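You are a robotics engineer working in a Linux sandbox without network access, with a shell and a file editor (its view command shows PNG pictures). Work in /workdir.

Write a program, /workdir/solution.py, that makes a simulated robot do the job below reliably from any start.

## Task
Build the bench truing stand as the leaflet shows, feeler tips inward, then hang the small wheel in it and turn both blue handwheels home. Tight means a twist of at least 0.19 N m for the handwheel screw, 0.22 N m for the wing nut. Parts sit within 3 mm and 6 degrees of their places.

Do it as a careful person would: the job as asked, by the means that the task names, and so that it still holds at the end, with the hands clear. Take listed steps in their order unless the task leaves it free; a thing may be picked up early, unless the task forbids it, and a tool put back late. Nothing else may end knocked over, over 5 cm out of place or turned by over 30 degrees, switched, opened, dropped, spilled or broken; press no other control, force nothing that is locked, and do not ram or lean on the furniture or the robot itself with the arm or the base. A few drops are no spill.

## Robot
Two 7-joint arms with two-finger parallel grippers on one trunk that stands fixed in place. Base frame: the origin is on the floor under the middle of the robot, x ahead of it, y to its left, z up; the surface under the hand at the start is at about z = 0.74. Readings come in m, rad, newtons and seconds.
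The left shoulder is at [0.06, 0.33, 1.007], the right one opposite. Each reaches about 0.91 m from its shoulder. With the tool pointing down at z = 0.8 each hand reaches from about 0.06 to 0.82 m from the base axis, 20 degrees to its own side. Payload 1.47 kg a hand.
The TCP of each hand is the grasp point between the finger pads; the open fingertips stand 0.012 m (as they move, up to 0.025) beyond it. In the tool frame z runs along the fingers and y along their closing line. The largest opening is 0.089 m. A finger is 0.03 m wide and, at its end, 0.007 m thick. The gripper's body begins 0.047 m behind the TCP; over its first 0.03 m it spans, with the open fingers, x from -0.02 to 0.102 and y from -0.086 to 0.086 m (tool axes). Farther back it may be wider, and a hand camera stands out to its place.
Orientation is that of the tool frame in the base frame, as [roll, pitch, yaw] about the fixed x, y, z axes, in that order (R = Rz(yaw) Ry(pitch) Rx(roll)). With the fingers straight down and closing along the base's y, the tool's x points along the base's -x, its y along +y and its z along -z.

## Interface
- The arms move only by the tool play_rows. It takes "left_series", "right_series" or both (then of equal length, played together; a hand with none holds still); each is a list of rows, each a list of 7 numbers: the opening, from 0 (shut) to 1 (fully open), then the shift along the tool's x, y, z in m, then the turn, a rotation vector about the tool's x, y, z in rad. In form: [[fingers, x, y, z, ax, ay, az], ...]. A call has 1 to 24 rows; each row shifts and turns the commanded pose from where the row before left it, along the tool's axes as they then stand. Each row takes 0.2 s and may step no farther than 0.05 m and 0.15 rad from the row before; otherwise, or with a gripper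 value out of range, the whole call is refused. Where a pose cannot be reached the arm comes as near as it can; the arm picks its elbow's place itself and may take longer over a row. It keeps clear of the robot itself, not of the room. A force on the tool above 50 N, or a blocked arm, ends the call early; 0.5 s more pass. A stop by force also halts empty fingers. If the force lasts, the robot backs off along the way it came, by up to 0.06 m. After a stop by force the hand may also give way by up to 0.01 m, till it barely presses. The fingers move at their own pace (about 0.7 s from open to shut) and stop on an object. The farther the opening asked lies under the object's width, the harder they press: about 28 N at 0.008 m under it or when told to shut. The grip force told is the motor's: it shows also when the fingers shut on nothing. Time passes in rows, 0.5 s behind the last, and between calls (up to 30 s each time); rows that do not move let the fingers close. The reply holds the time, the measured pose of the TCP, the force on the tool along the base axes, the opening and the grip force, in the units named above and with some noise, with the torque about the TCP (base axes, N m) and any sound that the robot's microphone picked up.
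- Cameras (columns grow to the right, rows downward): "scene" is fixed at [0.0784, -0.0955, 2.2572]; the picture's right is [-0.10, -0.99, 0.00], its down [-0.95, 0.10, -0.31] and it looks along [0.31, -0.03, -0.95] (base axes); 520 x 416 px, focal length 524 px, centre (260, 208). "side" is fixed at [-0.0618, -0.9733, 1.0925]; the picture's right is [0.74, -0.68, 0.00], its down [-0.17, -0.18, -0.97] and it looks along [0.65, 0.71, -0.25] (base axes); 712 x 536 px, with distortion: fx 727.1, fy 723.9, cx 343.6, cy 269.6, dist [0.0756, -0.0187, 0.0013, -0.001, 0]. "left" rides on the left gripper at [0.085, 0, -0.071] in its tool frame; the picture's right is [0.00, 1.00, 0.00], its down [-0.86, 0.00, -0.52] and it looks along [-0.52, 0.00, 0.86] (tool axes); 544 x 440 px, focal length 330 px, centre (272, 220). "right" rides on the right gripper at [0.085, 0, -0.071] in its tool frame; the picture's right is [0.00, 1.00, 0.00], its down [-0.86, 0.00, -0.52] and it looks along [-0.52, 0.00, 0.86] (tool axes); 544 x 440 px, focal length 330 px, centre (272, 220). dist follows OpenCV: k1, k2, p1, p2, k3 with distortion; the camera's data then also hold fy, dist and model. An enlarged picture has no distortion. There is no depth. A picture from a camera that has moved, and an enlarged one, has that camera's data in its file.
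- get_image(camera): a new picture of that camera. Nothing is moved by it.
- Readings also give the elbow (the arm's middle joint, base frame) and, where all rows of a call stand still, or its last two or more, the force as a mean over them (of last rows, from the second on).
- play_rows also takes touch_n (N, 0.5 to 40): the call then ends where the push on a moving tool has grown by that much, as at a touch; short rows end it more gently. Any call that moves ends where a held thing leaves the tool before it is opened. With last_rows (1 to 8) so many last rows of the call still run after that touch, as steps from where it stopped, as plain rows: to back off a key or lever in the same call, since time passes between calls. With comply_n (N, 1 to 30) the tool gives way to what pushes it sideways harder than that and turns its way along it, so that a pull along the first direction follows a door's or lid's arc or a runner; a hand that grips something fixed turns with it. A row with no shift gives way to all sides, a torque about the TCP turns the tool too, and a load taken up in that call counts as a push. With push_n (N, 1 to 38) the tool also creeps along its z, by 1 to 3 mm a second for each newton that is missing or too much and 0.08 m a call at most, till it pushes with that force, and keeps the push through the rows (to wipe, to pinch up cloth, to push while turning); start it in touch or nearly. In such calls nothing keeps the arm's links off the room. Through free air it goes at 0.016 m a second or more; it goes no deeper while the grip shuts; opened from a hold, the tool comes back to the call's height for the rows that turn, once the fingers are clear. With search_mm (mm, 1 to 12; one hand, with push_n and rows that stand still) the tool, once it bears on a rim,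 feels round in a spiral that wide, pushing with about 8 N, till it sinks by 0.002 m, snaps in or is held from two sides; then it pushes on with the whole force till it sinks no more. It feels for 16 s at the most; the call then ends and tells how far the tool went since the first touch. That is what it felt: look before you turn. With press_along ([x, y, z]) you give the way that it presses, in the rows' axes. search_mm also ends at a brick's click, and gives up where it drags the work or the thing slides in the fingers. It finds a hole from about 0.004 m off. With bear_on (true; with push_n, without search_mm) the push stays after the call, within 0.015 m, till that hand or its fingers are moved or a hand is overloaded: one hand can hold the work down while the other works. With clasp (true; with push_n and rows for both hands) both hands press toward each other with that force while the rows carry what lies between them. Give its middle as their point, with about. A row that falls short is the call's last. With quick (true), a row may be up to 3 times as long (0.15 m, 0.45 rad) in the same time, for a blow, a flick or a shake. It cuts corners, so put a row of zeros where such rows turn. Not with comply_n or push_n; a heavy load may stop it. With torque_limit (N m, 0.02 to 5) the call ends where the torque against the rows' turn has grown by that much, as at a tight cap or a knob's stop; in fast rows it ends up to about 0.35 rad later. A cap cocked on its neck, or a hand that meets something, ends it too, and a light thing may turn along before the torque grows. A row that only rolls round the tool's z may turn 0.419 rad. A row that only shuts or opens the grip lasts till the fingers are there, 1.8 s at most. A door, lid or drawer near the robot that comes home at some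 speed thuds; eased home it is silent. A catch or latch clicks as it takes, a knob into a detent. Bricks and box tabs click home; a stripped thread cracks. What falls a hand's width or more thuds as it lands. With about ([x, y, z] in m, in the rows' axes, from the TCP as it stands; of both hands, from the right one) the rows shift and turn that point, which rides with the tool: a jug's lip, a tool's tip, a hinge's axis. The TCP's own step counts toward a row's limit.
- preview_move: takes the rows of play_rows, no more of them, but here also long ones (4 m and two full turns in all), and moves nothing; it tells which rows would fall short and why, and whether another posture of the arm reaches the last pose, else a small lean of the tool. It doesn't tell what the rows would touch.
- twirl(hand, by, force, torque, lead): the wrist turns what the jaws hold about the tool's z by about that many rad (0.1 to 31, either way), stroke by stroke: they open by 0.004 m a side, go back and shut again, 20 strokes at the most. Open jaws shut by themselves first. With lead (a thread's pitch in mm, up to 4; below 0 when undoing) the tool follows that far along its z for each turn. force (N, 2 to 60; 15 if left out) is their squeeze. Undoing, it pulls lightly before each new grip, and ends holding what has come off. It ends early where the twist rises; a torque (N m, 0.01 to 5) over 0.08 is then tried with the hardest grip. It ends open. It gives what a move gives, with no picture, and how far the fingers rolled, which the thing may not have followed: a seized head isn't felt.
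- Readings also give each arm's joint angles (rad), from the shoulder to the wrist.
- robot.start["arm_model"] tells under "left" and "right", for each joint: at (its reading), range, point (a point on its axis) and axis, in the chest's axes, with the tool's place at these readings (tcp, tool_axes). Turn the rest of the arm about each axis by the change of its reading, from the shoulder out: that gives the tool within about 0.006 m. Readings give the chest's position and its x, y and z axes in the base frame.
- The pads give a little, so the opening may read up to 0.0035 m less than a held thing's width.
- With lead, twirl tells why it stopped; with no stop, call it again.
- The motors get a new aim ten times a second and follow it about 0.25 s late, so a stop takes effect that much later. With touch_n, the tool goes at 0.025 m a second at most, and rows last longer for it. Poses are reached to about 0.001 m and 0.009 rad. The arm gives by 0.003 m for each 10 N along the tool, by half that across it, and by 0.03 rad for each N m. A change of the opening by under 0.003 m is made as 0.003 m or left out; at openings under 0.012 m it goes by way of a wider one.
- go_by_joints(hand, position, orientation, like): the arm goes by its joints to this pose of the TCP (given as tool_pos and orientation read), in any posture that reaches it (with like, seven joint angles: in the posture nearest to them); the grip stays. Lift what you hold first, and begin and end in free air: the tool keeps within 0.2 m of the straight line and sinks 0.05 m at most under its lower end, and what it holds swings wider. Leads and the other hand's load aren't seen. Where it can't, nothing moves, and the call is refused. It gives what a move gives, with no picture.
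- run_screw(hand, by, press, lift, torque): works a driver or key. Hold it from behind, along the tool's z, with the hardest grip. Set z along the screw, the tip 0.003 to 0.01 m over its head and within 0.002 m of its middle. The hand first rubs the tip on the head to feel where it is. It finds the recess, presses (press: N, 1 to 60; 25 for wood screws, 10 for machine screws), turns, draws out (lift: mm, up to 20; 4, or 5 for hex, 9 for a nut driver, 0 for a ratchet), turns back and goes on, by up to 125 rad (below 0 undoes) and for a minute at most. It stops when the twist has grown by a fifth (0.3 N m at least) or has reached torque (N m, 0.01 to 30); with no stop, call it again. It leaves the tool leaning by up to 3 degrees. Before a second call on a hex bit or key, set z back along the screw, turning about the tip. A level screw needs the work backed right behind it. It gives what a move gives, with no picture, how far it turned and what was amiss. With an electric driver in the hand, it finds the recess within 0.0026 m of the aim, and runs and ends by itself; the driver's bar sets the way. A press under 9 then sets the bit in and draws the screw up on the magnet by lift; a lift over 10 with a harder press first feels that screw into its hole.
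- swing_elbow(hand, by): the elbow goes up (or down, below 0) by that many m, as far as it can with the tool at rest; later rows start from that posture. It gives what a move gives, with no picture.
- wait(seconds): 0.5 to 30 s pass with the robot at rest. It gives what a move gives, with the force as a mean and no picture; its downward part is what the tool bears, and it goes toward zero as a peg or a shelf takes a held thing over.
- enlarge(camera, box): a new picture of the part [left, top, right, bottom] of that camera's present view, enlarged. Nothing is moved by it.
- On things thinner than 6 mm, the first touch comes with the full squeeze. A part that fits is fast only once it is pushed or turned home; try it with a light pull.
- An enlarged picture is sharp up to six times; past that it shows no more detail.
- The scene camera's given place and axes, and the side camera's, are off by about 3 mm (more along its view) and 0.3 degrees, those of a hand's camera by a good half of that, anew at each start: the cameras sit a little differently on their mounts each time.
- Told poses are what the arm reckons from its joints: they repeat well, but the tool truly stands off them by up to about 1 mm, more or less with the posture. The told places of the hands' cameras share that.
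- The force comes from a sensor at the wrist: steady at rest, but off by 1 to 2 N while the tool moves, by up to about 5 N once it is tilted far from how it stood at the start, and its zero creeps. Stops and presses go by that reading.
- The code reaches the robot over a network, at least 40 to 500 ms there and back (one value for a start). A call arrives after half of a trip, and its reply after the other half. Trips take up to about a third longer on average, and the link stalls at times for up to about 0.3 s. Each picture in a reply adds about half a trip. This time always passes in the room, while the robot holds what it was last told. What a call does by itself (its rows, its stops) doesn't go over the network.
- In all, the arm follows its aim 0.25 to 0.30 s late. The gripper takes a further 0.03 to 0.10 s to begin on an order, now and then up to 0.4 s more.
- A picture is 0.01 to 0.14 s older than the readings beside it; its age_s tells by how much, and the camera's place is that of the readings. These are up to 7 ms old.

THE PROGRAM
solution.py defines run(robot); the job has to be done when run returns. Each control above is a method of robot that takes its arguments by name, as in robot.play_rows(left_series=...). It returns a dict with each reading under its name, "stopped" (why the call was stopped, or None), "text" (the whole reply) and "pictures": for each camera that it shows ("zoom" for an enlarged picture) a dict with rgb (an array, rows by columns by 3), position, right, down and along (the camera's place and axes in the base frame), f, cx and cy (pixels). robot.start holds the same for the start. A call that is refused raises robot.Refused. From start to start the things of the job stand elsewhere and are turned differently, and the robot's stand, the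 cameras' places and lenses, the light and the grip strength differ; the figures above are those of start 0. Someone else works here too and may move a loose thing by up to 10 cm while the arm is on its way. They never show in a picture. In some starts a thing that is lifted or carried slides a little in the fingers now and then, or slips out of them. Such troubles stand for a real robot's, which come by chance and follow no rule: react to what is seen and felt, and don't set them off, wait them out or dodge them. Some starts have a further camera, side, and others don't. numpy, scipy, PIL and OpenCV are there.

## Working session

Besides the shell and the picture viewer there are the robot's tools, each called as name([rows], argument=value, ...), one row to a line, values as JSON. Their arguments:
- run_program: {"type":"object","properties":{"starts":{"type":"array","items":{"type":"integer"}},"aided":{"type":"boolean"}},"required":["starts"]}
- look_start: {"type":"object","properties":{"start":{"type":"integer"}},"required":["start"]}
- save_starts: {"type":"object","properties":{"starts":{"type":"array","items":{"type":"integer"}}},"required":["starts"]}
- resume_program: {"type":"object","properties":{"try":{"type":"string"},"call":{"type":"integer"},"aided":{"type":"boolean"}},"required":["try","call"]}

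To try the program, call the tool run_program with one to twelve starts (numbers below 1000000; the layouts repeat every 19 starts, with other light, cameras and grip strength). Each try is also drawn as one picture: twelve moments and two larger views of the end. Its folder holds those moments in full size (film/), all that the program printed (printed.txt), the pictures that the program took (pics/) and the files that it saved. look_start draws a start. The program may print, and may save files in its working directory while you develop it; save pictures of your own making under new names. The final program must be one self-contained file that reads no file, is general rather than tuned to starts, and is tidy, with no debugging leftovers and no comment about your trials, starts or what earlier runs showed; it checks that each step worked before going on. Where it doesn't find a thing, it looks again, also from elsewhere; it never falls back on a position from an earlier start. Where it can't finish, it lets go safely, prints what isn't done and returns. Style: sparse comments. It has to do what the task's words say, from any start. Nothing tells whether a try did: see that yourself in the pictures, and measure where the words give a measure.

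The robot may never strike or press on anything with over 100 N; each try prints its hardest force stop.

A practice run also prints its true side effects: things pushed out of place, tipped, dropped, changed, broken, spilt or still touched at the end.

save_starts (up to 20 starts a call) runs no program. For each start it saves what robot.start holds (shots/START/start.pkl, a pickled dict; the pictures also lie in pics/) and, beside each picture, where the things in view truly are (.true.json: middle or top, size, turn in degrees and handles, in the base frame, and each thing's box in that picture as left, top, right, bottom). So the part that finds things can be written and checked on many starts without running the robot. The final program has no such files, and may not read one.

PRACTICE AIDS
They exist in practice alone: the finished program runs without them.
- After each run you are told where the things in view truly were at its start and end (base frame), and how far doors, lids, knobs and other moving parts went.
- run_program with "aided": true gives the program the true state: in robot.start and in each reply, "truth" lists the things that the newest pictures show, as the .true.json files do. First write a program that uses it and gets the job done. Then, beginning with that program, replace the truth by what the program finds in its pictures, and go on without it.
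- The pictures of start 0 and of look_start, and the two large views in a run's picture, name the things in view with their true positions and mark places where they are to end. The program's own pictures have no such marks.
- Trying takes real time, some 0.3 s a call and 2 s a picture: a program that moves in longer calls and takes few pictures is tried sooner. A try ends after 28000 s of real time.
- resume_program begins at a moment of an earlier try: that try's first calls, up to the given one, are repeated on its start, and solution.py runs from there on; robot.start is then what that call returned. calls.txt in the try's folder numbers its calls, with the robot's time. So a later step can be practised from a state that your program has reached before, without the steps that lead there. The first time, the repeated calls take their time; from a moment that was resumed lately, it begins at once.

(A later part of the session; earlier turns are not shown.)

```bash
cd /workdir; ls; wc -l src/*; ls runs | tail -20
```

```text
__pycache__
build.py
dev
lg
mm
mont.py
motion.py
pics
runs
shots
show_truth.py
solution.py
src
start0
   130 src/a_head.py
   152 src/b_shape.py
    32 src/c_hand.py
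   219 src/c_parts.py
   167 src/d_vision.py
   213 src/d_wfit.py
    77 src/e_chain.py
   323 src/f_arm.py
   234 src/g_bench.py
   179 src/h_plan.py
   698 src/i_job.py
  2424 total
039_start85
039_start86
039_start89
039_start90
039_start91
039_start93
040_start46
040_start86
041_start100
041_start102
041_start103
041_start104
041_start106
041_start107
041_start108
041_start109
041_start111
041_start113
041_start95
041_start97
```

```bash
cd /workdir; cat src/i_job.py
```

```text
# ---------------------------------------------------------------- looking round

UNSEEN = np.array([block(150, 1200, -1200, 1200, 0, 970), block(560, 1200, -1200, 1200, 0, 1020),
                   block(720, 1200, -1200, 1200, 0, 2000)])
ROUNDS = [[((400, -500), (400, -480)), ((470, 30), (490, 0)), ((520, 270), (580, 290)), ((410, 420), (410, 390)),
           ((540, -200), (600, -240)), ((420, -270), (400, -290)), ((560, -450), (620, -460))],
          [((480, -580), (520, -480)), ((450, -100), (480, -260)), ((560, -320), (700, -330)),
           ((450, 160), (480, 330)), ((520, 520), (580, 440))]]
PATCHES = [np.array((x, y, TABLE)) for x in (340, 500, 640) for y in range(-540, 541, 180)]


class Scouting:
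    """Moves the arms about the bench and finds things with their cameras."""

    def __init__(self, robot):
        readings = dict(robot.start)
        self.arms = [Arm(robot, side, readings) for side in ('left', 'right')]
        self.bench = Bench()
        self.sides = deque([(10, 110), (10, -110), (-170, 0), (-50, 0)])

    def other(self, arm):
        return self.arms[arm is self.arms[0]]

    def obstacles(self, arm):
        return np.concatenate([self.bench.hull(*(a.held for a in self.arms)), self.other(arm).hull])

    def steer(self, arm, goal, gap=None):
        try:
            arm.travel(goal, self.obstacles(arm), gap)
        except Bumped as bump:
            self.bench.bumps += bump.boxes
            raise

    def park(self, arm):
        if not arm.parked:
            self.steer(arm, arm.berth)
            arm.parked = True

    def go(self, arm, goal, gap=None):
        self.park(self.other(arm))
        arm.parked = False
        self.steer(arm, goal, gap)

    def overview(self, stations):
        """Pictures of the bench from high above, each with the arm that took it."""
        pictures = []
        for eye, target in stations:
            arm, eye = self.arms[eye[1] < 0], np.r_[eye, 1200.0]
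            arm = self.other(arm) if arm.held else arm
            goal = aimed(eye, (*target, TABLE), eye - arm.chain.shoulder)
            try:
                if self.bench.all(BASE) and self.bench.all(LEAFLET):
                    self.go(arm, goal, WIDEST)
                else:
                    arm.travel(goal, np.concatenate([UNSEEN, self.other(arm).hull]), WIDEST)
            except Trouble:
                continue
            pictures.append((arm, arm.picture()))
        return pictures

    def seat_cameras(self, views):
        mounts = adjust(self.bench.things, views, {arm.side: MOUNT for arm in self.arms})
        for arm in self.arms:
            arm.mount = mounts[arm.side]

    def take_stock(self):
        bench, pictures = self.bench, [(arm, arm.lens) for arm in self.arms]
        for stations in ROUNDS:
            pictures += self.overview(stations)
            for arm in self.arms:
                arm.white, arm.mount = white_of([p for a, p in pictures if a is arm]), MOUNT
            views = [arm.view(p) for arm, p in pictures]
            self.seat_cameras(views)
            bench.find_large(views)
            views = [arm.view(p) for arm, p in pictures]
            self.seat_cameras(views)
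            bench.find_rest(views)
            bench.find_back(views)
            missing = [kind.name for kind, count in KIT.items() if len(bench.all(kind)) < count]
            note('stock', missing, bench.back, [(t.kind.name[:3], *t.middle.round().astype(int).tolist()) for t in bench.things])
            if not missing:
                return
        if not bench.all(BASE):
            raise Trouble('the base is nowhere to be seen')

    def spy(self, point, radius):
        """Views of the surroundings of a point, from one side after another."""
        point = np.r_[point[:2], TABLE + 10]
        self.sides.rotate()
        for aside in self.sides:
            for rise, arm in itertools.product((0, 90, 180), sorted(self.arms, key=lambda a: norm(a.chain.shoulder - point))):
                eye = point + (*aside, min(270 + 1.6 * radius, 450) + rise)
                goal = aimed(eye, point, eye - arm.chain.shoulder)[None]
                if not arm.held and np.isfinite(arm.chain.solve(goal)[1][0]) and arm.clearance(goal, WIDEST, self.bench.hull())[0] > 25:
                    try:
                        self.go(arm, goal[0], WIDEST)
                    except Trouble:
                        continue
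                    yield arm.look(point, 125 + radius)
                    break

    def relocate(self, arm, thing):
        """Looks closely at where the thing should be; tells whether it is there."""
        kind, bench = thing.kind, self.bench
        view = arm.look(thing.middle, kind.shape.radius + 12)

        def fitted(guess):
            return bench.refine(kind, in_phase(kind, guess, [view], bench.shapes(thing)), [view], thing)

        support, T = fitted(thing.pose)
        note('relocate', kind.name, support, (kind.nearest(T, thing.pose) - thing.pose)[:3, 3], np.degrees(apart(kind.nearest(T, thing.pose), thing.pose)[1]),
             show=(view, [(kind.shape, T)]))
        if support < kind.seen + 0.13:
            for U in bench.search(kind, [view], thing, around=thing.middle, span=kind.shape.radius, least=0.25):
                if kind is FEELER and U[2, 2] > 0.9:
                    U = min((U @ spin for spin in spins(4)), key=lambda V: apart(V, thing.pose)[1])
                support, T = max((support, T), fitted(U), key=lambda c: c[0])
            note('searched', support, (T - thing.pose)[:3, 3], show=(view, [(kind.shape, T)]))
        if support > kind.seen:
            thing.pose = T if kind.round else kind.nearest(T, thing.pose)
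        return support > kind.seen

    def review(self, stations):
        """Looks over the bench again, and searches for whatever is no longer where it was."""
        bench, views = self.bench, [arm.view(p) for arm, p in self.overview(stations)]
        if bench.bumps:
            bench.find_leaflet(views)
        for thing in [t for t in bench.things if views and t.seat is None and t.kind in KIT and t.kind is not LEAFLET]:
            kind = thing.kind
            if thing in [arm.held for arm in self.arms] or thing.known and kind.shape.radius < 38:
                continue
            support, T = bench.refine(kind, thing.pose, views, thing) if thing.known else (0.0, None)
            found = bench.search(kind, views, thing, least=max(support + 0.08, kind.seen))
            found += [T] * bool(support > kind.seen and not kind.alike(T, thing.pose, 3, 0.03))
            note('review', kind.name, support, [apply(T, kind.shape.middle).round() for T in found])
            if found:
                bench.place(thing, found[0])

    def search_near(self, thing, point, sides):
        kind, bench, views = thing.kind, self.bench, []
        for view in itertools.islice(self.spy(point, kind.shape.radius), sides):
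            views.append(view)
            found = (kind is not WASHER and bench.search(kind, views, thing)
                     or bench.search(kind, views[-1:], thing, around=point, span=130))
            note('seek', kind.name, point.round(), [(apply(T, kind.shape.middle).round(), T[2, :3]) for T in found], show=(view, [(kind.shape, T) for T in found]))
            if found:
                return bench.place(thing, found[0])

    def seek(self, thing):
        """Finds a thing that is not where it was thought to be, looking farther and farther afield."""
        last = thing.middle
        steps = [partial(self.search_near, thing, last, 4), *(partial(self.review, stations) for stations in ROUNDS)]
        if thing.at_home:
            steps.insert(0, steps.pop(1))
        if thing.kind.shape.radius < 45:
            steps += [partial(self.search_near, thing, p, 1) for p in sorted(PATCHES, key=lambda p: norm(p - last))]
        for step in steps:
            step()
            if thing.known:
                return
        raise Trouble(f'the {thing.kind.name} is nowhere to be seen')


# ---------------------------------------------------------------- handling

STAND_SEEN = 0.25


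class Handling(Scouting):
    """Takes things and sets them down."""

    def pick(self, thing, take):
        """Takes the thing and lifts it; False if it turns out to lie otherwise than planned for."""
        arm, grip, kind = take.arm, take.grip, thing.kind
        before, rolled = kind.plain(thing.pose), kind.rolled(thing.pose)
        self.go(arm, take.hover, grip.width + grip.slack)
        thing.known = self.relocate(arm, thing)
        after = kind.nearest(kind.plain(thing.pose), before)
        tool, fixed = after @ inv(before) @ take.tool, self.bench.hull(thing)
        as_planned = kind.alike(after, before, 8, 0.2) and not (grip.cornered and kind.rolled(thing.pose) > rolled)
        if not thing.known or not as_planned or arm.clearance(tool[None], arm.opening, fixed)[0] < 0:
            return False
        if arm.touch(moved(tool, (grip.depth + 6) * unit(take.back)), 6, 5):
            note('blocked early', (arm.pose - tool)[:3, 3])
            return self.miss(thing, take)
        arm.settle(arm.aim, 0.6)
        low = 0 < bottom(tool @ hand_hull(grip.width)) - apply(thing.pose, kind.shape.corners)[:, 2].min() < 1.8
        if not arm.touch(tool, 4):
            arm.settle(tool)
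        elif apart(arm.pose, tool)[0] > 2:
            note('blocked', (arm.pose - tool)[:3, 3])
            return self.miss(thing, take)
        grounded = low and kind is not BAR and arm.touch(moved(tool, -6 * Z), 2, 0.8)
        if grounded:  # the fingertips come forward as they close
            raised = moved(arm.aim, (tip(grip.width) - tip(arm.gap) - 0.3) * Z)
            arm.play([raised] * 3, np.maximum([arm.opening, grip.width + 3.5, grip.width], 12.5))
        arm.set_gap(max(grip.width - (16 if kind is NUT else 10), 0))
        note('gripped', kind.name, arm.gap, (arm.pose - tool)[:3, 3], arm.force)
        if not -min(4, 0.7 * grip.width) < arm.gap - grip.width < 2.5:
            if kind is NUT and grounded and grip.width - 4 > arm.gap > 12:
                self.tow(thing, take)
            return self.miss(thing, take)
        if kind is FEELER and thing.pose[2, 2] > 0.9 and not self.see_tip(arm, thing):
            thing.pose = thing.pose @ turn(Z, PI)
            return self.miss(thing, take)
        thing.missed = []
        arm.take(thing)
        arm.grip[1, 3] = inv(grip.pose)[1, 3]
        arm.move(moved(arm.aim, kind.lift * Z), 10)
        return True

    def miss(self, thing, take):
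        """Backs off from a thing that is not as the fingers sought it."""
        arm, grip = take.arm, take.grip
        thing.missed.append((grip.width, grip.depth))
        if thing.kind is FEELER and thing.pose[2, 2] > 0.9 and len(thing.missed) % 2 == 0:
            thing.pose = thing.pose @ turn(Z, PI / 2)
        arm.set_gap(grip.width + grip.slack)
        arm.move(take.hover, 15)
        return False

    def tow(self, thing, take):
        """Slides a thing that is badly caught to where more grips reach it."""
        arm, gap = take.arm, take.grip.width + take.grip.slack
        for way in ways_out(self.bench, thing)[:6] if arm.gap > arm.opening + 1 else ():
            path = np.array([*glide(arm.aim, moved(arm.aim, way), np.linspace(0, 1, 6)), moved(take.hover, way)])
            if (arm.clearance(displaced(path, 5 * Z), gap, self.bench.hull(thing)).min() > 0
                    and np.isfinite(arm.chain.solve(path)[1]).all()):
                note('tow', way)
                start = arm.pose
                arm.play(arm.line(moved(arm.aim, way + Z), 5))
                way = (arm.pose - start)[:3, 3] * (1, 1, 0)
                thing.pose, take.tool = moved(thing.pose, way), moved(take.tool, way)
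                return

    def drag(self, thing):
        """Draws a thing that cannot be gripped where it lies into the open; False if there is no way to."""
        for stance, way, behind in drags(self.arms, self.bench, thing):
            arm, tool = stance.arm, stance.tool
            try:
                self.go(arm, stance.hover, 0)
            except Trouble:
                continue
            arm.touch(moved(tool, 20 * unit(stance.back)), 6, 5)
            arm.settle(arm.aim)
            met = arm.touch(tool if behind else moved(tool, -6 * Z), 2.5, 1.5)
            note('drag', behind, met, way, (arm.pose - tool)[:3, 3])
            if behind and not met:
                arm.touch(moved(tool, way + 4 * unit(way)), 6, 4)
            elif apart(arm.pose, tool)[0] < 12:
                arm.play(arm.line(moved(arm.aim, way), 3), push=-4 * Z)
            arm.move(moved(arm.aim, stance.back), 12)
            thing.pose, thing.missed, thing.known = moved(thing.pose, way), [], False
            return True
        return False

    def see_tip(self, arm, thing):
        """Tells by its red face whether the gripped feeler's tip points as thought."""
        view = arm.look(apply(thing.pose, 50 * Z), 30)
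        side = np.sign(apply(inv(thing.pose), view.eye)[0])
        spots = view.project(apply(thing.pose, [[(side * 4.8, y, 61) for y in (-1, 0, 1)]]))
        red, green, _ = sample(view.image, spots).mean((0, 1)) + 6
        note('tip', side, red / green, show=(view, [(FEELER.shape, thing.pose)]))
        return (red > 1.4 * green) != (side > 0)

    def see_held(self, arm, view):
        """Sees how the held thing sits in the fingers; it may have slid or swung."""
        thing, kind, radius = arm.held, arm.held.kind, arm.held.kind.shape.radius
        others, pads = self.bench.shapes(thing), view.tool @ shift(z=tip(arm.gap) - 6)
        T, parts = in_phase(kind, view.tool @ arm.grip, [view], others), [(kind.shape, np.eye(4))]

        def fitted(U, spread, axes, favour):
            U, support = fit(parts, U, [view], spread, others, (3, 2, 1.2, 0.8, 0.5, 0.4), axes)
            filled = fill(kind.shape, U, T, view) if kind.shape.colour in VIVID else 0
            if kind is NUT and arm.gap < 6:  # seen edge-on, it shows too few edges to go by
                aside = (U - T)[:3, 3] @ pads[:3, 0]
                return favour + 0.2 * support + 3 * filled - 0.15 * ramp(abs(aside + 0.5), 1, 2.2), U
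            holes = holes_shown(kind.shape, U, view) if kind in (UPRIGHT, BAR) else 0
            return favour + support + 0.5 * (filled + holes), U

        slips = scatter((4, 0, 4), np.clip(45 / radius, 0.3, 0.7) * np.array((0.4, 1, 0.15)))
        slips[:, :3, 3] -= dice.uniform(0, min(radius, SLIDE), (len(slips), 1)) * pads[2, :3] * (1, 0, 1)
        swung = shortlist(parts, T, pads @ slips @ inv(pads) @ T, view, others, np.clip(radius / 60, 0.5, 1.5), 10)
        plumb = frame(pads[:3, 3], -Z, np.cross(pads[:3, 1], -Z))
        fits = [fitted(T, (1.5, 0.5, 0.2, 0.006, 0.006, 0.015), pads, 0.15),
                *(fitted(moved(T, -d * Z), (0.7, 0.5, 2, 0.02, 0.02, 0.02), plumb, 0.07)
                  for d in np.arange(0, min(radius, SLIDE) + 1, 3.6)),
< truncated lines 288-413 >
...f.choose(site) for _ in range(10))):
            note('plan', thing.kind.name, take.arm.side, thing.kind.grips.index(take.grip), put is None)
            if self.pick(thing, take):
                if put is None:
                    return ends[self.arms.index(take.arm)].stance(0, thing.kind.grips.index(take.grip))
                self.set_down(thing, put, place)
        raise Trouble(f'the {site.kind.name} cannot be taken')

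    def line_up(self, site, arm, seat, height):
        """Brings the held thing before its site by sight; gives the tool's pose with the thing at its seat."""
        bench = self.bench
        for spare in (SLIDE * site.axis[2], 0, 0, 0, 0):
            before = bench.base.pose @ seat @ inv(arm.grip)
            axis = bench.base.pose[:3, :3] @ site.axis
            self.go(arm, moved(before, (height + 6.5 + spare) * axis))
            point = apply(arm.pose @ arm.grip, site.focus)
            view = arm.look(point, site.span)
            self.see_held(arm, view)
            if self.see_stand(view, point) < STAND_SEEN:
                self.review(ROUNDS[0][1:5])
            tool = bench.base.pose @ seat @ inv(arm.grip)
            note('aim', (tool - before)[:3, 3], show=(view, bench.shapes()))
            if arm.clearance(moved(tool, 4 * axis)[None], arm.gap + 4, bench.hull(arm.held))[0] < -1.5:
                break
            if not spare and not arm.parked and np.all(np.less(apart(before, tool), (5, 0.06))):
                arm.move(moved(tool, height * axis), 10)
                arm.settle(moved(tool, height * axis), 0.3)
                return tool
        raise Trouble(f'the {site.kind.name} cannot be lined up with its place')

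    def insert(self, site, arm, seat):
        """Lines the held thing up and slides it in as far as it goes."""
        def left():
            return np.dot((arm.pose - tool)[:3, 3], axis)

        def push():
            arm.touch(moved(arm.aim, -(left() + site.beyond) * axis), 3, 1.5)

        for _ in range(3):
            tool = self.line_up(site, arm, seat, site.entry + 2.5)
            axis = self.bench.base.pose[:3, :3] @ site.axis
            push()
            note('in', left(), (arm.pose - tool)[:3, 3], arm.force)
            if left() > site.entry - 4 and site.kind is SCREW:
                arm.probe(-axis)
                push()
                note('probed', left(), (arm.pose - tool)[:3, 3], arm.force)
            elif left() > site.entry - 4:
                arm.feel(-axis, 5, 4)
                note('felt', left(), (arm.pose - tool)[:3, 3], arm.force)
            if 2.5 < left() < site.entry - 4:
                arm.wiggle(-axis, (tool @ arm.grip)[:3, 3], 0.04)
                push()
                note('wiggled', left(), (arm.pose - tool)[:3, 3], arm.force)
            if left() < max(4.5, 0.4 * site.entry * site.axis[2]):
                return
            if arm.touch(moved(arm.aim, (site.entry + 6 - left()) * axis), 12, 4):
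                raise Stuck(f'the {site.kind.name} is jammed')
        raise Trouble(f'the {site.kind.name} does not go in')

    def start_nut(self, site, arm, seat):
        """Sets the held nut on its stud and gives it a first half turn; gives the tool's pose at the stud's top."""
        for attempt in range(5):
            tool = self.line_up(site, arm, seat, 3.5)
            arm.touch(moved(tool, -5 * Z), 2.5, 1.0)
            if attempt and (tool - arm.pose)[2, 3] < 1.2:
                arm.feel(-Z, 4)
            came = arm.roll(PI, 0.2, push=-4 * Z, torque_limit=0.15)[0]
            note('started', (arm.pose - tool)[:3, 3], arm.force, arm.twist)
            if (tool - arm.pose)[2, 3] > 1.0 and came > PI - 0.1 and arm.holds_back(Z):
                return tool
            arm.roll(-came)
            if arm.holds_back(Z):
                raise Stuck('the wing nut is on its thread')
            arm.move(moved(arm.aim, 6 * Z), 2)
        raise Trouble('the wing nut does not take the thread')

    def regrip(self, arm, start, stroke):
        """Lets go, rolls back to the start of the stroke and takes hold again; gives the idle twist."""
        grip, clear = arm.held.kind.grips[0], arm.held.kind.thread.clear
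        gap, high = grip.width + grip.slack, start @ shift(z=-clear)
        arm.play([arm.aim, *([arm.aim @ shift(z=-clear / 2), arm.aim @ shift(z=-clear)] if clear else [])], gap)
        arm.aim = arm.abreast(arm.aim, start[:3, 2])
        idle, path = arm.twist, arm.line(high @ turn(Z, stroke))
        path += [high @ turn(Z, a) for a in np.linspace(stroke, 0, int(stroke / 0.41) + 2)[1:]]
        path += [high, start @ shift(z=-clear / 2), start, start, start] if clear else [start, start]
        if arm.play(path, [gap] * (len(path) - 1) + [max(grip.width - 14, 0)]) or not -3 < arm.gap - grip.width < 3:
            raise Trouble(f'the {arm.held.kind.name} is not where it was')
        return idle

    def run_home(self, arm, top, stroke, roll, idle=0.0):
        """Turns the held thing, which is on its thread, till it is tight.

        `top` is the tool's pose at the thread's beginning and a stroke's start, `roll` how far it has come from that.
        """
        thread, axis = arm.held.kind.thread, top[:3, 2]
        start, taken, snug = pose(arm.pose[:3, 3], top[:3, :3]), arm.pose, 0
        for _ in range(90):
            if roll > stroke - 0.04:
                chord = (arm.pose - taken)[:3, 3]
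                pivot = (taken - top)[:3, 3] + (chord + np.cross(axis, chord) / np.tan(stroke / 2)) / 2
                off = np.clip(pivot @ top[:3, :2], -2.5, 2.5) - (start - top)[:3, 3] @ top[:3, :2]
                start = start @ shift(*np.clip(off, -1, 1))
                roll, idle, taken = 0.0, self.regrip(arm, start, stroke), arm.pose
            left = thread.travel - (start - top)[:3, 3] @ axis
            near, begun = left < 1.5 + thread.lead * stroke / (2 * PI), left < thread.travel - 2
            if snug:
                came, stopped = arm.roll(0.05, 0.03)
            elif begun:
                came, stopped = arm.roll(stroke - roll, 0.15 if near else 0.4, thread.lead, torque_limit=0.13)
            else:
                came, stopped = arm.roll(stroke - roll, 0.22, push=4 * axis, torque_limit=0.13)
            roll += came
            start = moved(start, thread.lead * came / (2 * PI) * axis) if begun else arm.abreast(start, axis)
            note('stroke', roll, left, (inv(start) @ arm.pose)[:3, 3], arm.force @ start[:3, :3], '%.3f' % (arm.twist - idle), arm.gap, bool(stopped))
            if arm.twist - idle > thread.twist and left < 3.5:
                return
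            if arm.twist - idle > thread.twist or left < -4:
                break
            snug = 3 if stopped or arm.twist - idle > 0.12 else max(snug - 1, 0)
        raise Trouble(f'the {arm.held.kind.name} does not come tight')

    def see_mounted(self, arm, site):
        """Gives the pose in which the site's thing is seen, or None if it is not at its seat."""
        bench, thing, kind, seat = self.bench, site.thing, site.kind, site.thing.seat
        thing.pose, thing.seat, thing.known = bench.base.pose @ seat, None, True
        point = thing.middle if kind.thread else apply(thing.pose, site.focus) + 10 * Z
        view = arm.look(point, site.span)
        self.see_stand(view, point)
        thing.pose, thing.seat, others = bench.base.pose @ seat, seat, bench.shapes(thing)
        guesses, spread, axes = [thing.pose], (3, 3, 3, 0.03, 0.03, 0.1), None
        if kind.thread:
            spread, axes = (0.7, 0.7, 3, 0.06, 0.06, 0.1), thing.pose @ shift(z=kind.thread.pivot)
            loose = axes @ scatter((0.7, 0.7, 6), (0.12, 0.12, 0)) @ dice.choice(spins(98), 4000) @ inv(axes) @ thing.pose
            guesses += shortlist([(kind.shape, np.eye(4))], thing.pose, loose, view, others, 0.6, 12)
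        T, support = fit_kind(kind, guesses, [view], spread, others, (3, 2, 1.3, 0.9, 0.6), axes)
        off = apply(T, kind.shape.middle) - thing.middle
        aside = max(norm(np.cross(off, unit(thing.middle - view.eye))), 0.4 * norm(off))
        shown = coverage(kind.shape, T, [view], [open_part(view, (), kind.shape.colour)]) * bool(kind.thread)
        note('mounted', support, aside, shown, (T - thing.pose)[:3, 3], np.degrees(angle(T[:3, 2], thing.pose[:3, 2])), show=(view, others + [(kind.shape, T)]))
        return T if shown > 0.5 or support > site.seen and aside < site.play else None

    def lose(self, site):
        site.thing.seat, site.thing.known, site.thing = None, False, None
        raise Trouble(f'the {site.kind.name} is not at its place')

    def tamp(self, stance, tool):
        """Presses a washer that has caught on its stud down with the fingertips."""
        arm = stance.arm
        arm.move(moved(tool, 18 * Z), 10, 13)
        arm.settle(arm.aim)
        arm.touch(moved(tool, -1.5 * Z), 4, 1.5)
        note('tamped', (arm.pose - tool)[:3, 3], arm.force)
        arm.move(moved(tool, 18 * Z), 10)
        self.release(stance)

    def tighten(self, site):
        """Takes hold of a thing that is on its thread or in its bore, and turns it home."""
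        thing, kind, bench, grip = site.thing, site.kind, self.bench, site.kind.grips[0]
        spin = min((Spin(arm, kind, bench.base.pose @ site.seat, bench.hull(thing)) for arm in self.arms),
                   key=lambda s: s.least + dice.uniform(0, self.whim))
        if not np.isfinite(spin.least):
            raise Trouble(f'no hand has room to turn the {kind.name}')
        arm, stance = spin.arm, spin.stance()
        note('spin', arm.side, spin.least, spin.stroke)
        self.go(arm, stance.hover, grip.width + grip.slack)
        T = self.see_mounted(arm, site)
        if T is None:
            self.lose(site)
        top = frame((bench.base.pose @ site.seat @ grip.pose)[:3, 3], stance.tool[:3, 2], stance.tool[:3, 0])
        sunk = np.clip((T @ grip.pose - top)[:3, 3] @ top[:3, 2], -5, kind.thread.travel)
        roll = rotvec(inv(top) @ T @ grip.pose)[2] % PI * (kind is NUT)
        straight = top @ turn(Z, roll) @ shift(z=sunk)
        sag = np.cross(top[:3, 2], (T @ grip.pose)[:3, 2])
        tool = turned(straight, sag * (kind is SCREW and norm(sag) > 0.04), apply(T, kind.thread.pivot * Z))
        arm.move(tool @ shift(z=-14), 12)
        arm.settle(arm.aim)
        if not arm.touch(tool, 4):
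            arm.settle(tool)
        idle = arm.twist
        arm.set_gap(max(grip.width - 14, 0))
        note('gripped', arm.gap, sunk, roll, (inv(tool) @ arm.pose)[:3, 3], arm.force @ top[:3, :3], arm.twist - idle, arm.joints)
        if not -3 < arm.gap - grip.width < 3:
            raise Trouble(f'the {kind.name} is not between the fingers')
        arm.take(thing)
        arm.move(straight, 5)
        self.run_home(arm, top, spin.stroke, roll, idle)
        self.leave_tight(site, stance)

    def leave_tight(self, site, stance):
        held = inv(self.bench.base.pose) @ stance.arm.pose @ stance.arm.grip
        self.release(stance)
        site.thing.seat = frame(site.seat[:3, 3] - site.kind.thread.travel * site.axis, site.seat[:3, 2], held[:3, 0])
        self.bench.move_stand(self.bench.base.pose)
        site.done = True

    def mount(self, site):
        stance, bench, kind = self.fetch(site), self.bench, site.kind
        arm, thing = stance.arm, stance.arm.held
        seat = kind.nearest(inv(bench.base.pose) @ stance.tool @ inv(stance.grip.pose),
                            inv(bench.base.pose) @ stance.tool @ arm.grip)
        try:
            if kind is NUT:
                top = self.start_nut(site, arm, seat)
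                site.thing, thing.seat = thing, moved(seat, -6 * Z)
                self.run_home(arm, top, PI, PI)
                return self.leave_tight(site, stance)
            self.insert(site, arm, seat)
        except Stuck:
            note('stuck', arm.force)
        except Slipped:
            if site.thing or norm((thing.pose - bench.base.pose @ seat)[:3, 3]) > site.entry + 12:
                raise
        tool = arm.pose
        self.release(stance)
        site.thing, thing.seat = thing, moved(seat, -site.drop * Z)
        if kind.thread:
            return self.tighten(site)
        T = self.see_mounted(arm, site)
        if T is None and kind is WASHER:
            self.tamp(stance, pose((bench.base.pose @ seat @ inv(arm.grip))[:3, 3], tool[:3, :3]))
            T = self.see_mounted(arm, site)
        if T is None:
            self.lose(site)
        if kind is WASHER:
            sight = unit(T[:3, 3] - (arm.pose @ arm.mount)[:3, 3])
            off = (T - thing.pose)[:3, 3] - sight * (T - thing.pose)[2, 3] / sight[2]
            thing.seat = moved(thing.seat, np.clip(off, -0.8, 0.8) @ bench.base.pose[:3, :3])
        site.done = True

    def recover(self):
        """Empties the hands after a step has gone wrong."""
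        for arm in self.arms:
            if apart(arm.aim, arm.pose)[0] > 3:
                arm.move(arm.pose, 10)
            if arm.held and arm.held.seat is None:
                self.put_aside(arm)
            elif arm.held or arm.gap < 10:
                arm.held = None
                arm.set_gap(arm.gap + 11)

    def work(self):
        if not self.bench.things:
            self.take_stock()
        for site in self.sites:
            if not site.done:
                checkpoint(self, site)
            for self.failures in itertools.count():
                if site.done:
                    break
                try:
                    self.recover()
                    if self.bench.bumps:
                        self.review(ROUNDS[0])
                    (self.tighten if site.thing else self.mount)(site)
                    self.bench.bumps = []
                except (Trouble, ValueError) as trouble:
                    note('TROUBLE', trouble if isinstance(trouble, Trouble) else traceback.format_exc())
                    checkpoint(self, 'trouble')
                    if self.failures == 9:
                        raise Trouble(trouble)

    def withdraw(self):
        """Ends with empty hands, clear of the work."""
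        for arm in sorted(self.arms, key=lambda a: a.parked):
            with suppress(Trouble):
                self.recover()
            with suppress(Trouble):
                if arm.held:
                    arm.touch(moved(arm.aim, (TABLE - arm.aim[2, 3]) * Z), 3, 5)
                    self.release(Stance(arm, Grip(arm.grip, arm.gap, 0, 0, False, 12), arm.aim, HOVER * Z))
            with suppress(Trouble):
                self.park(arm)


def run(robot):
    job = Job(robot)
    try:
        job.work()
    except Trouble as trouble:
        print(f'Stopped: {trouble}.')
    finally:
        job.withdraw()
    undone = Counter(site.kind.name for site in job.sites if not site.done)
    print('Not done: ' + ', '.join(f'{n} x {name}' for name, n in undone.items()) if undone else
          'The stand is built, the wheel hangs in it and both handwheels are home.')
```

```bash
cd /workdir; sed -n 286,415p src/i_job.py
```

```text
                *(fitted(moved(T, -d * Z), (0.7, 0.5, 2, 0.02, 0.02, 0.02), plumb, 0.07)
                  for d in np.arange(0, min(radius, SLIDE) + 1, 3.6)),
                *(fitted(U, (2, 0.5, 2, 0.03, 0.05, 0.03), pads, 0) for U in (T, *swung))]
        U = max(fits, key=lambda c: c[0])[1]
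        fits += [fitted(moved(U, d * unit(U[:3, 3] - view.eye)), (3, 0.5, 3, 0.03, 0.05, 0.03), pads, 0) for d in (-4, 0, 4)]
        thing.pose = kind.nearest(max(fits, key=lambda c: c[0])[1], view.tool @ arm.grip)
        change = inv(pads) @ thing.pose @ inv(view.tool @ arm.grip) @ pads
        note('held', fits[0][0], max(c[0] for c in fits[1:]), change[:3, 3], np.degrees(rotvec(change)))
        arm.grip = inv(view.tool) @ thing.pose

    def see_stand(self, view, point):
        """Fits the base and what is mounted on it to a close view; gives how well they fit."""
        bench, mounted = self.bench, [t for t in self.bench.things if t.seat is not None]
        parts = [(BASE.shape, np.eye(4)), *POST_SHAPES, *((t.kind.shape, t.seat) for t in mounted)]
        B = level(*bench.base.pose[:2, 3], TABLE, yaw_of(bench.base.pose[:3, 0]))
        others = bench.shapes(bench.base, *mounted)

        def fitted(T, reaches):
            return fit(parts, level(*T[:2, 3], TABLE, yaw_of(T[:3, 0])), [view], (2, 2, 0.7, 0.001, 0.001, 0.004),
                       others, reaches, pose(point))

        shoved = pose(point) @ scatter((20, 20, 0), (0, 0, 0.08)) @ pose(-point) @ B
        tries = [fitted(T, (3, 2, 1.2, 0.8)) for T in (B, *shortlist(parts, B, shoved, view, others, 1.0, 6))]
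        T = max(tries, key=lambda c: c[1] - 0.07 * ramp(norm(apply(c[0] @ inv(B), point) - point), 1, 8))[0]
        T, support = fitted(T, (1.5, 1.2, 0.8, 0.6, 0.5, 0.4))
        note('stand', support, apply(T @ inv(B), point) - point, np.degrees(rotvec(T @ inv(B)))[2])
        if support > STAND_SEEN:
            bench.move_stand(T)
        return support

    def release(self, stance):
        arm = stance.arm
        if arm.held:
            arm.held.pose, arm.held = arm.pose @ arm.grip, None
        arm.set_gap(stance.grip.width + stance.grip.slack)
        arm.play(arm.line(moved(arm.aim, stance.back), 12))

    def set_down(self, thing, put, place):
        arm, kind = put.arm, thing.kind
        self.go(arm, moved(put.tool, kind.lift * Z))
        view = arm.look(apply(arm.pose @ arm.grip, kind.shape.middle), kind.shape.radius + 25)
        self.see_held(arm, view)
        wanted = put.tool @ inv(put.grip.pose)
        wanted = kind.nearest(wanted, put.tool @ arm.grip)

        def posed(share):
            tool = turned(put.tool, share * rotvec(wanted @ inv(put.tool @ arm.grip)), put.tool[:3, 3])
            T = tool @ arm.grip
            drop = apply(wanted, kind.shape.corners)[:, 2].min() - apply(T, kind.shape.corners)[:, 2].min()
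            return moved(tool, np.r_[(apply(wanted, kind.centre) - apply(T, kind.centre))[:2], drop])

        tools = np.array([posed(share) for share in (1, 0.7, 0.4, 0)])
        free = arm.clearance(tools, arm.gap + put.grip.slack, self.bench.hull(thing))
        tool = tools[np.argmax(np.minimum(free, -0.5))]
        if place[2, 3] < TABLE + 15 if kind is FEELER else kind.stored and kind.alike(place, thing.home, 3, 0.1):
            arm.settle(moved(tool, kind.lift * Z))
            if arm.touch(moved(tool, 4 * Z), 2.5, 3):
                arm.feel(-Z, 4, 4)
        else:
            arm.move(moved(tool, (SLIDE + 4) * Z), 12)
            arm.touch(moved(tool, 5 * Z), 3, 4)
        met = arm.touch(moved(arm.aim, ((tool - arm.aim)[2, 3] - 2.5) * Z), 2.5, 1.2)
        note('set down', met, free, (arm.pose - tool)[:3, 3], arm.force, show=(view, [(kind.shape, thing.pose)]))
        self.release(put)
        thing.pose = place
        thing.known = self.relocate(arm, thing)

    def put_aside(self, arm):
        """Sets the held thing down wherever its present seat in the fingers allows."""
        thing, kind = arm.held, arm.held.kind
        grip, hanging = Grip(inv(arm.grip), arm.width, 0, 0, False, 10), kind.resting((arm.pose @ arm.grip)[2, :3])
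        for rests, drop in itertools.product((kind.parks, [hanging]), (0, 4, 12)):
            places = np.array([thing.home, *rest_places(self.bench, thing, rests)])
            puts = Options(arm, kind, displaced(places, drop * Z), self.bench.hull(thing), kind.lift * Z,
                           sway=kind.sway, grips=[grip])
            n = puts.cost[:, 0].argmin()
            if np.isfinite(puts.cost[n, 0]):
                return self.set_down(thing, puts.stance(n, 0), places[n])
        raise Trouble(f'there is no place to set the {kind.name} down')


# ---------------------------------------------------------------- the job

class Job(Handling):
    def __init__(self, robot):
        super().__init__(robot)
        self.sites, self.failures = sites(), 0

    @property
    def whim(self):
        """How much costlier a way may be than the best, so that a new try differs from those that failed."""
        return 3 * max(self.failures - 1, 0)

    def ends(self, site, thing):
        """Each arm's options for holding the thing at the site."""
        B, kind = self.bench.base.pose, site.kind
        if kind is NUT:
            return [Spin(arm, kind, B @ site.seat, self.bench.hull(thing)) for arm in self.arms]
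        way, use = (site.entry + 10 + SLIDE * site.axis[2]) * B[:3, :3] @ site.axis, [g.mounts for g in kind.grips]
        ends = [Options(arm, kind, [B @ site.seat], self.bench.hull(thing), way, use) for arm in self.arms]
        for options in ends:
            sight = apply(B @ site.seat, site.focus) - (options.tools @ MOUNT)[..., :3, 3]
            options.all += 3 * (1 - np.abs(sight @ unit(way)) / np.linalg.norm(sight, axis=-1)) * site.axis[2]
        return ends

    def choose(self, site):
        """The thing to fetch for a site, the options for mounting it, and the next carry; None to look again."""
        kind, bench, goal = site.kind, self.bench, (self.bench.base.pose @ site.seat)[:3, 3]
        if not bench.loose(kind):
            bench.things.append(Thing(kind, pose(goal)))
            bench.things[-1].known = False
        for thing in bench.loose(kind):
            if not thing.known:
                self.seek(thing)
        for thing in sorted(bench.loose(kind), key=lambda t: norm(t.middle - goal) + 500 * t.at_home):
            ends = self.ends(site, thing)
            carry = plan(self.arms, bench, thing, np.array([o.cost[0] for o in ends]), self.whim)
            if (not carry or len(thing.missed) > 2) and (kind is NUT or not thing.at_home) and self.drag(thing):
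                return None
            if carry:
                return thing, ends, *carry
        for thing in bench.loose(kind):
            thing.known = False
        raise Trouble(f'no hand can bring the {kind.name} to its place')

    def fetch(self, site):
        """Takes a thing in a grip that suits the site; gives the stance for mounting it."""
        for thing, ends, take, put, place in filter(None, (self.choose(site) for _ in range(10))):
            note('plan', thing.kind.name, take.arm.side, thing.kind.grips.index(take.grip), put is None)
            if self.pick(thing, take):
```

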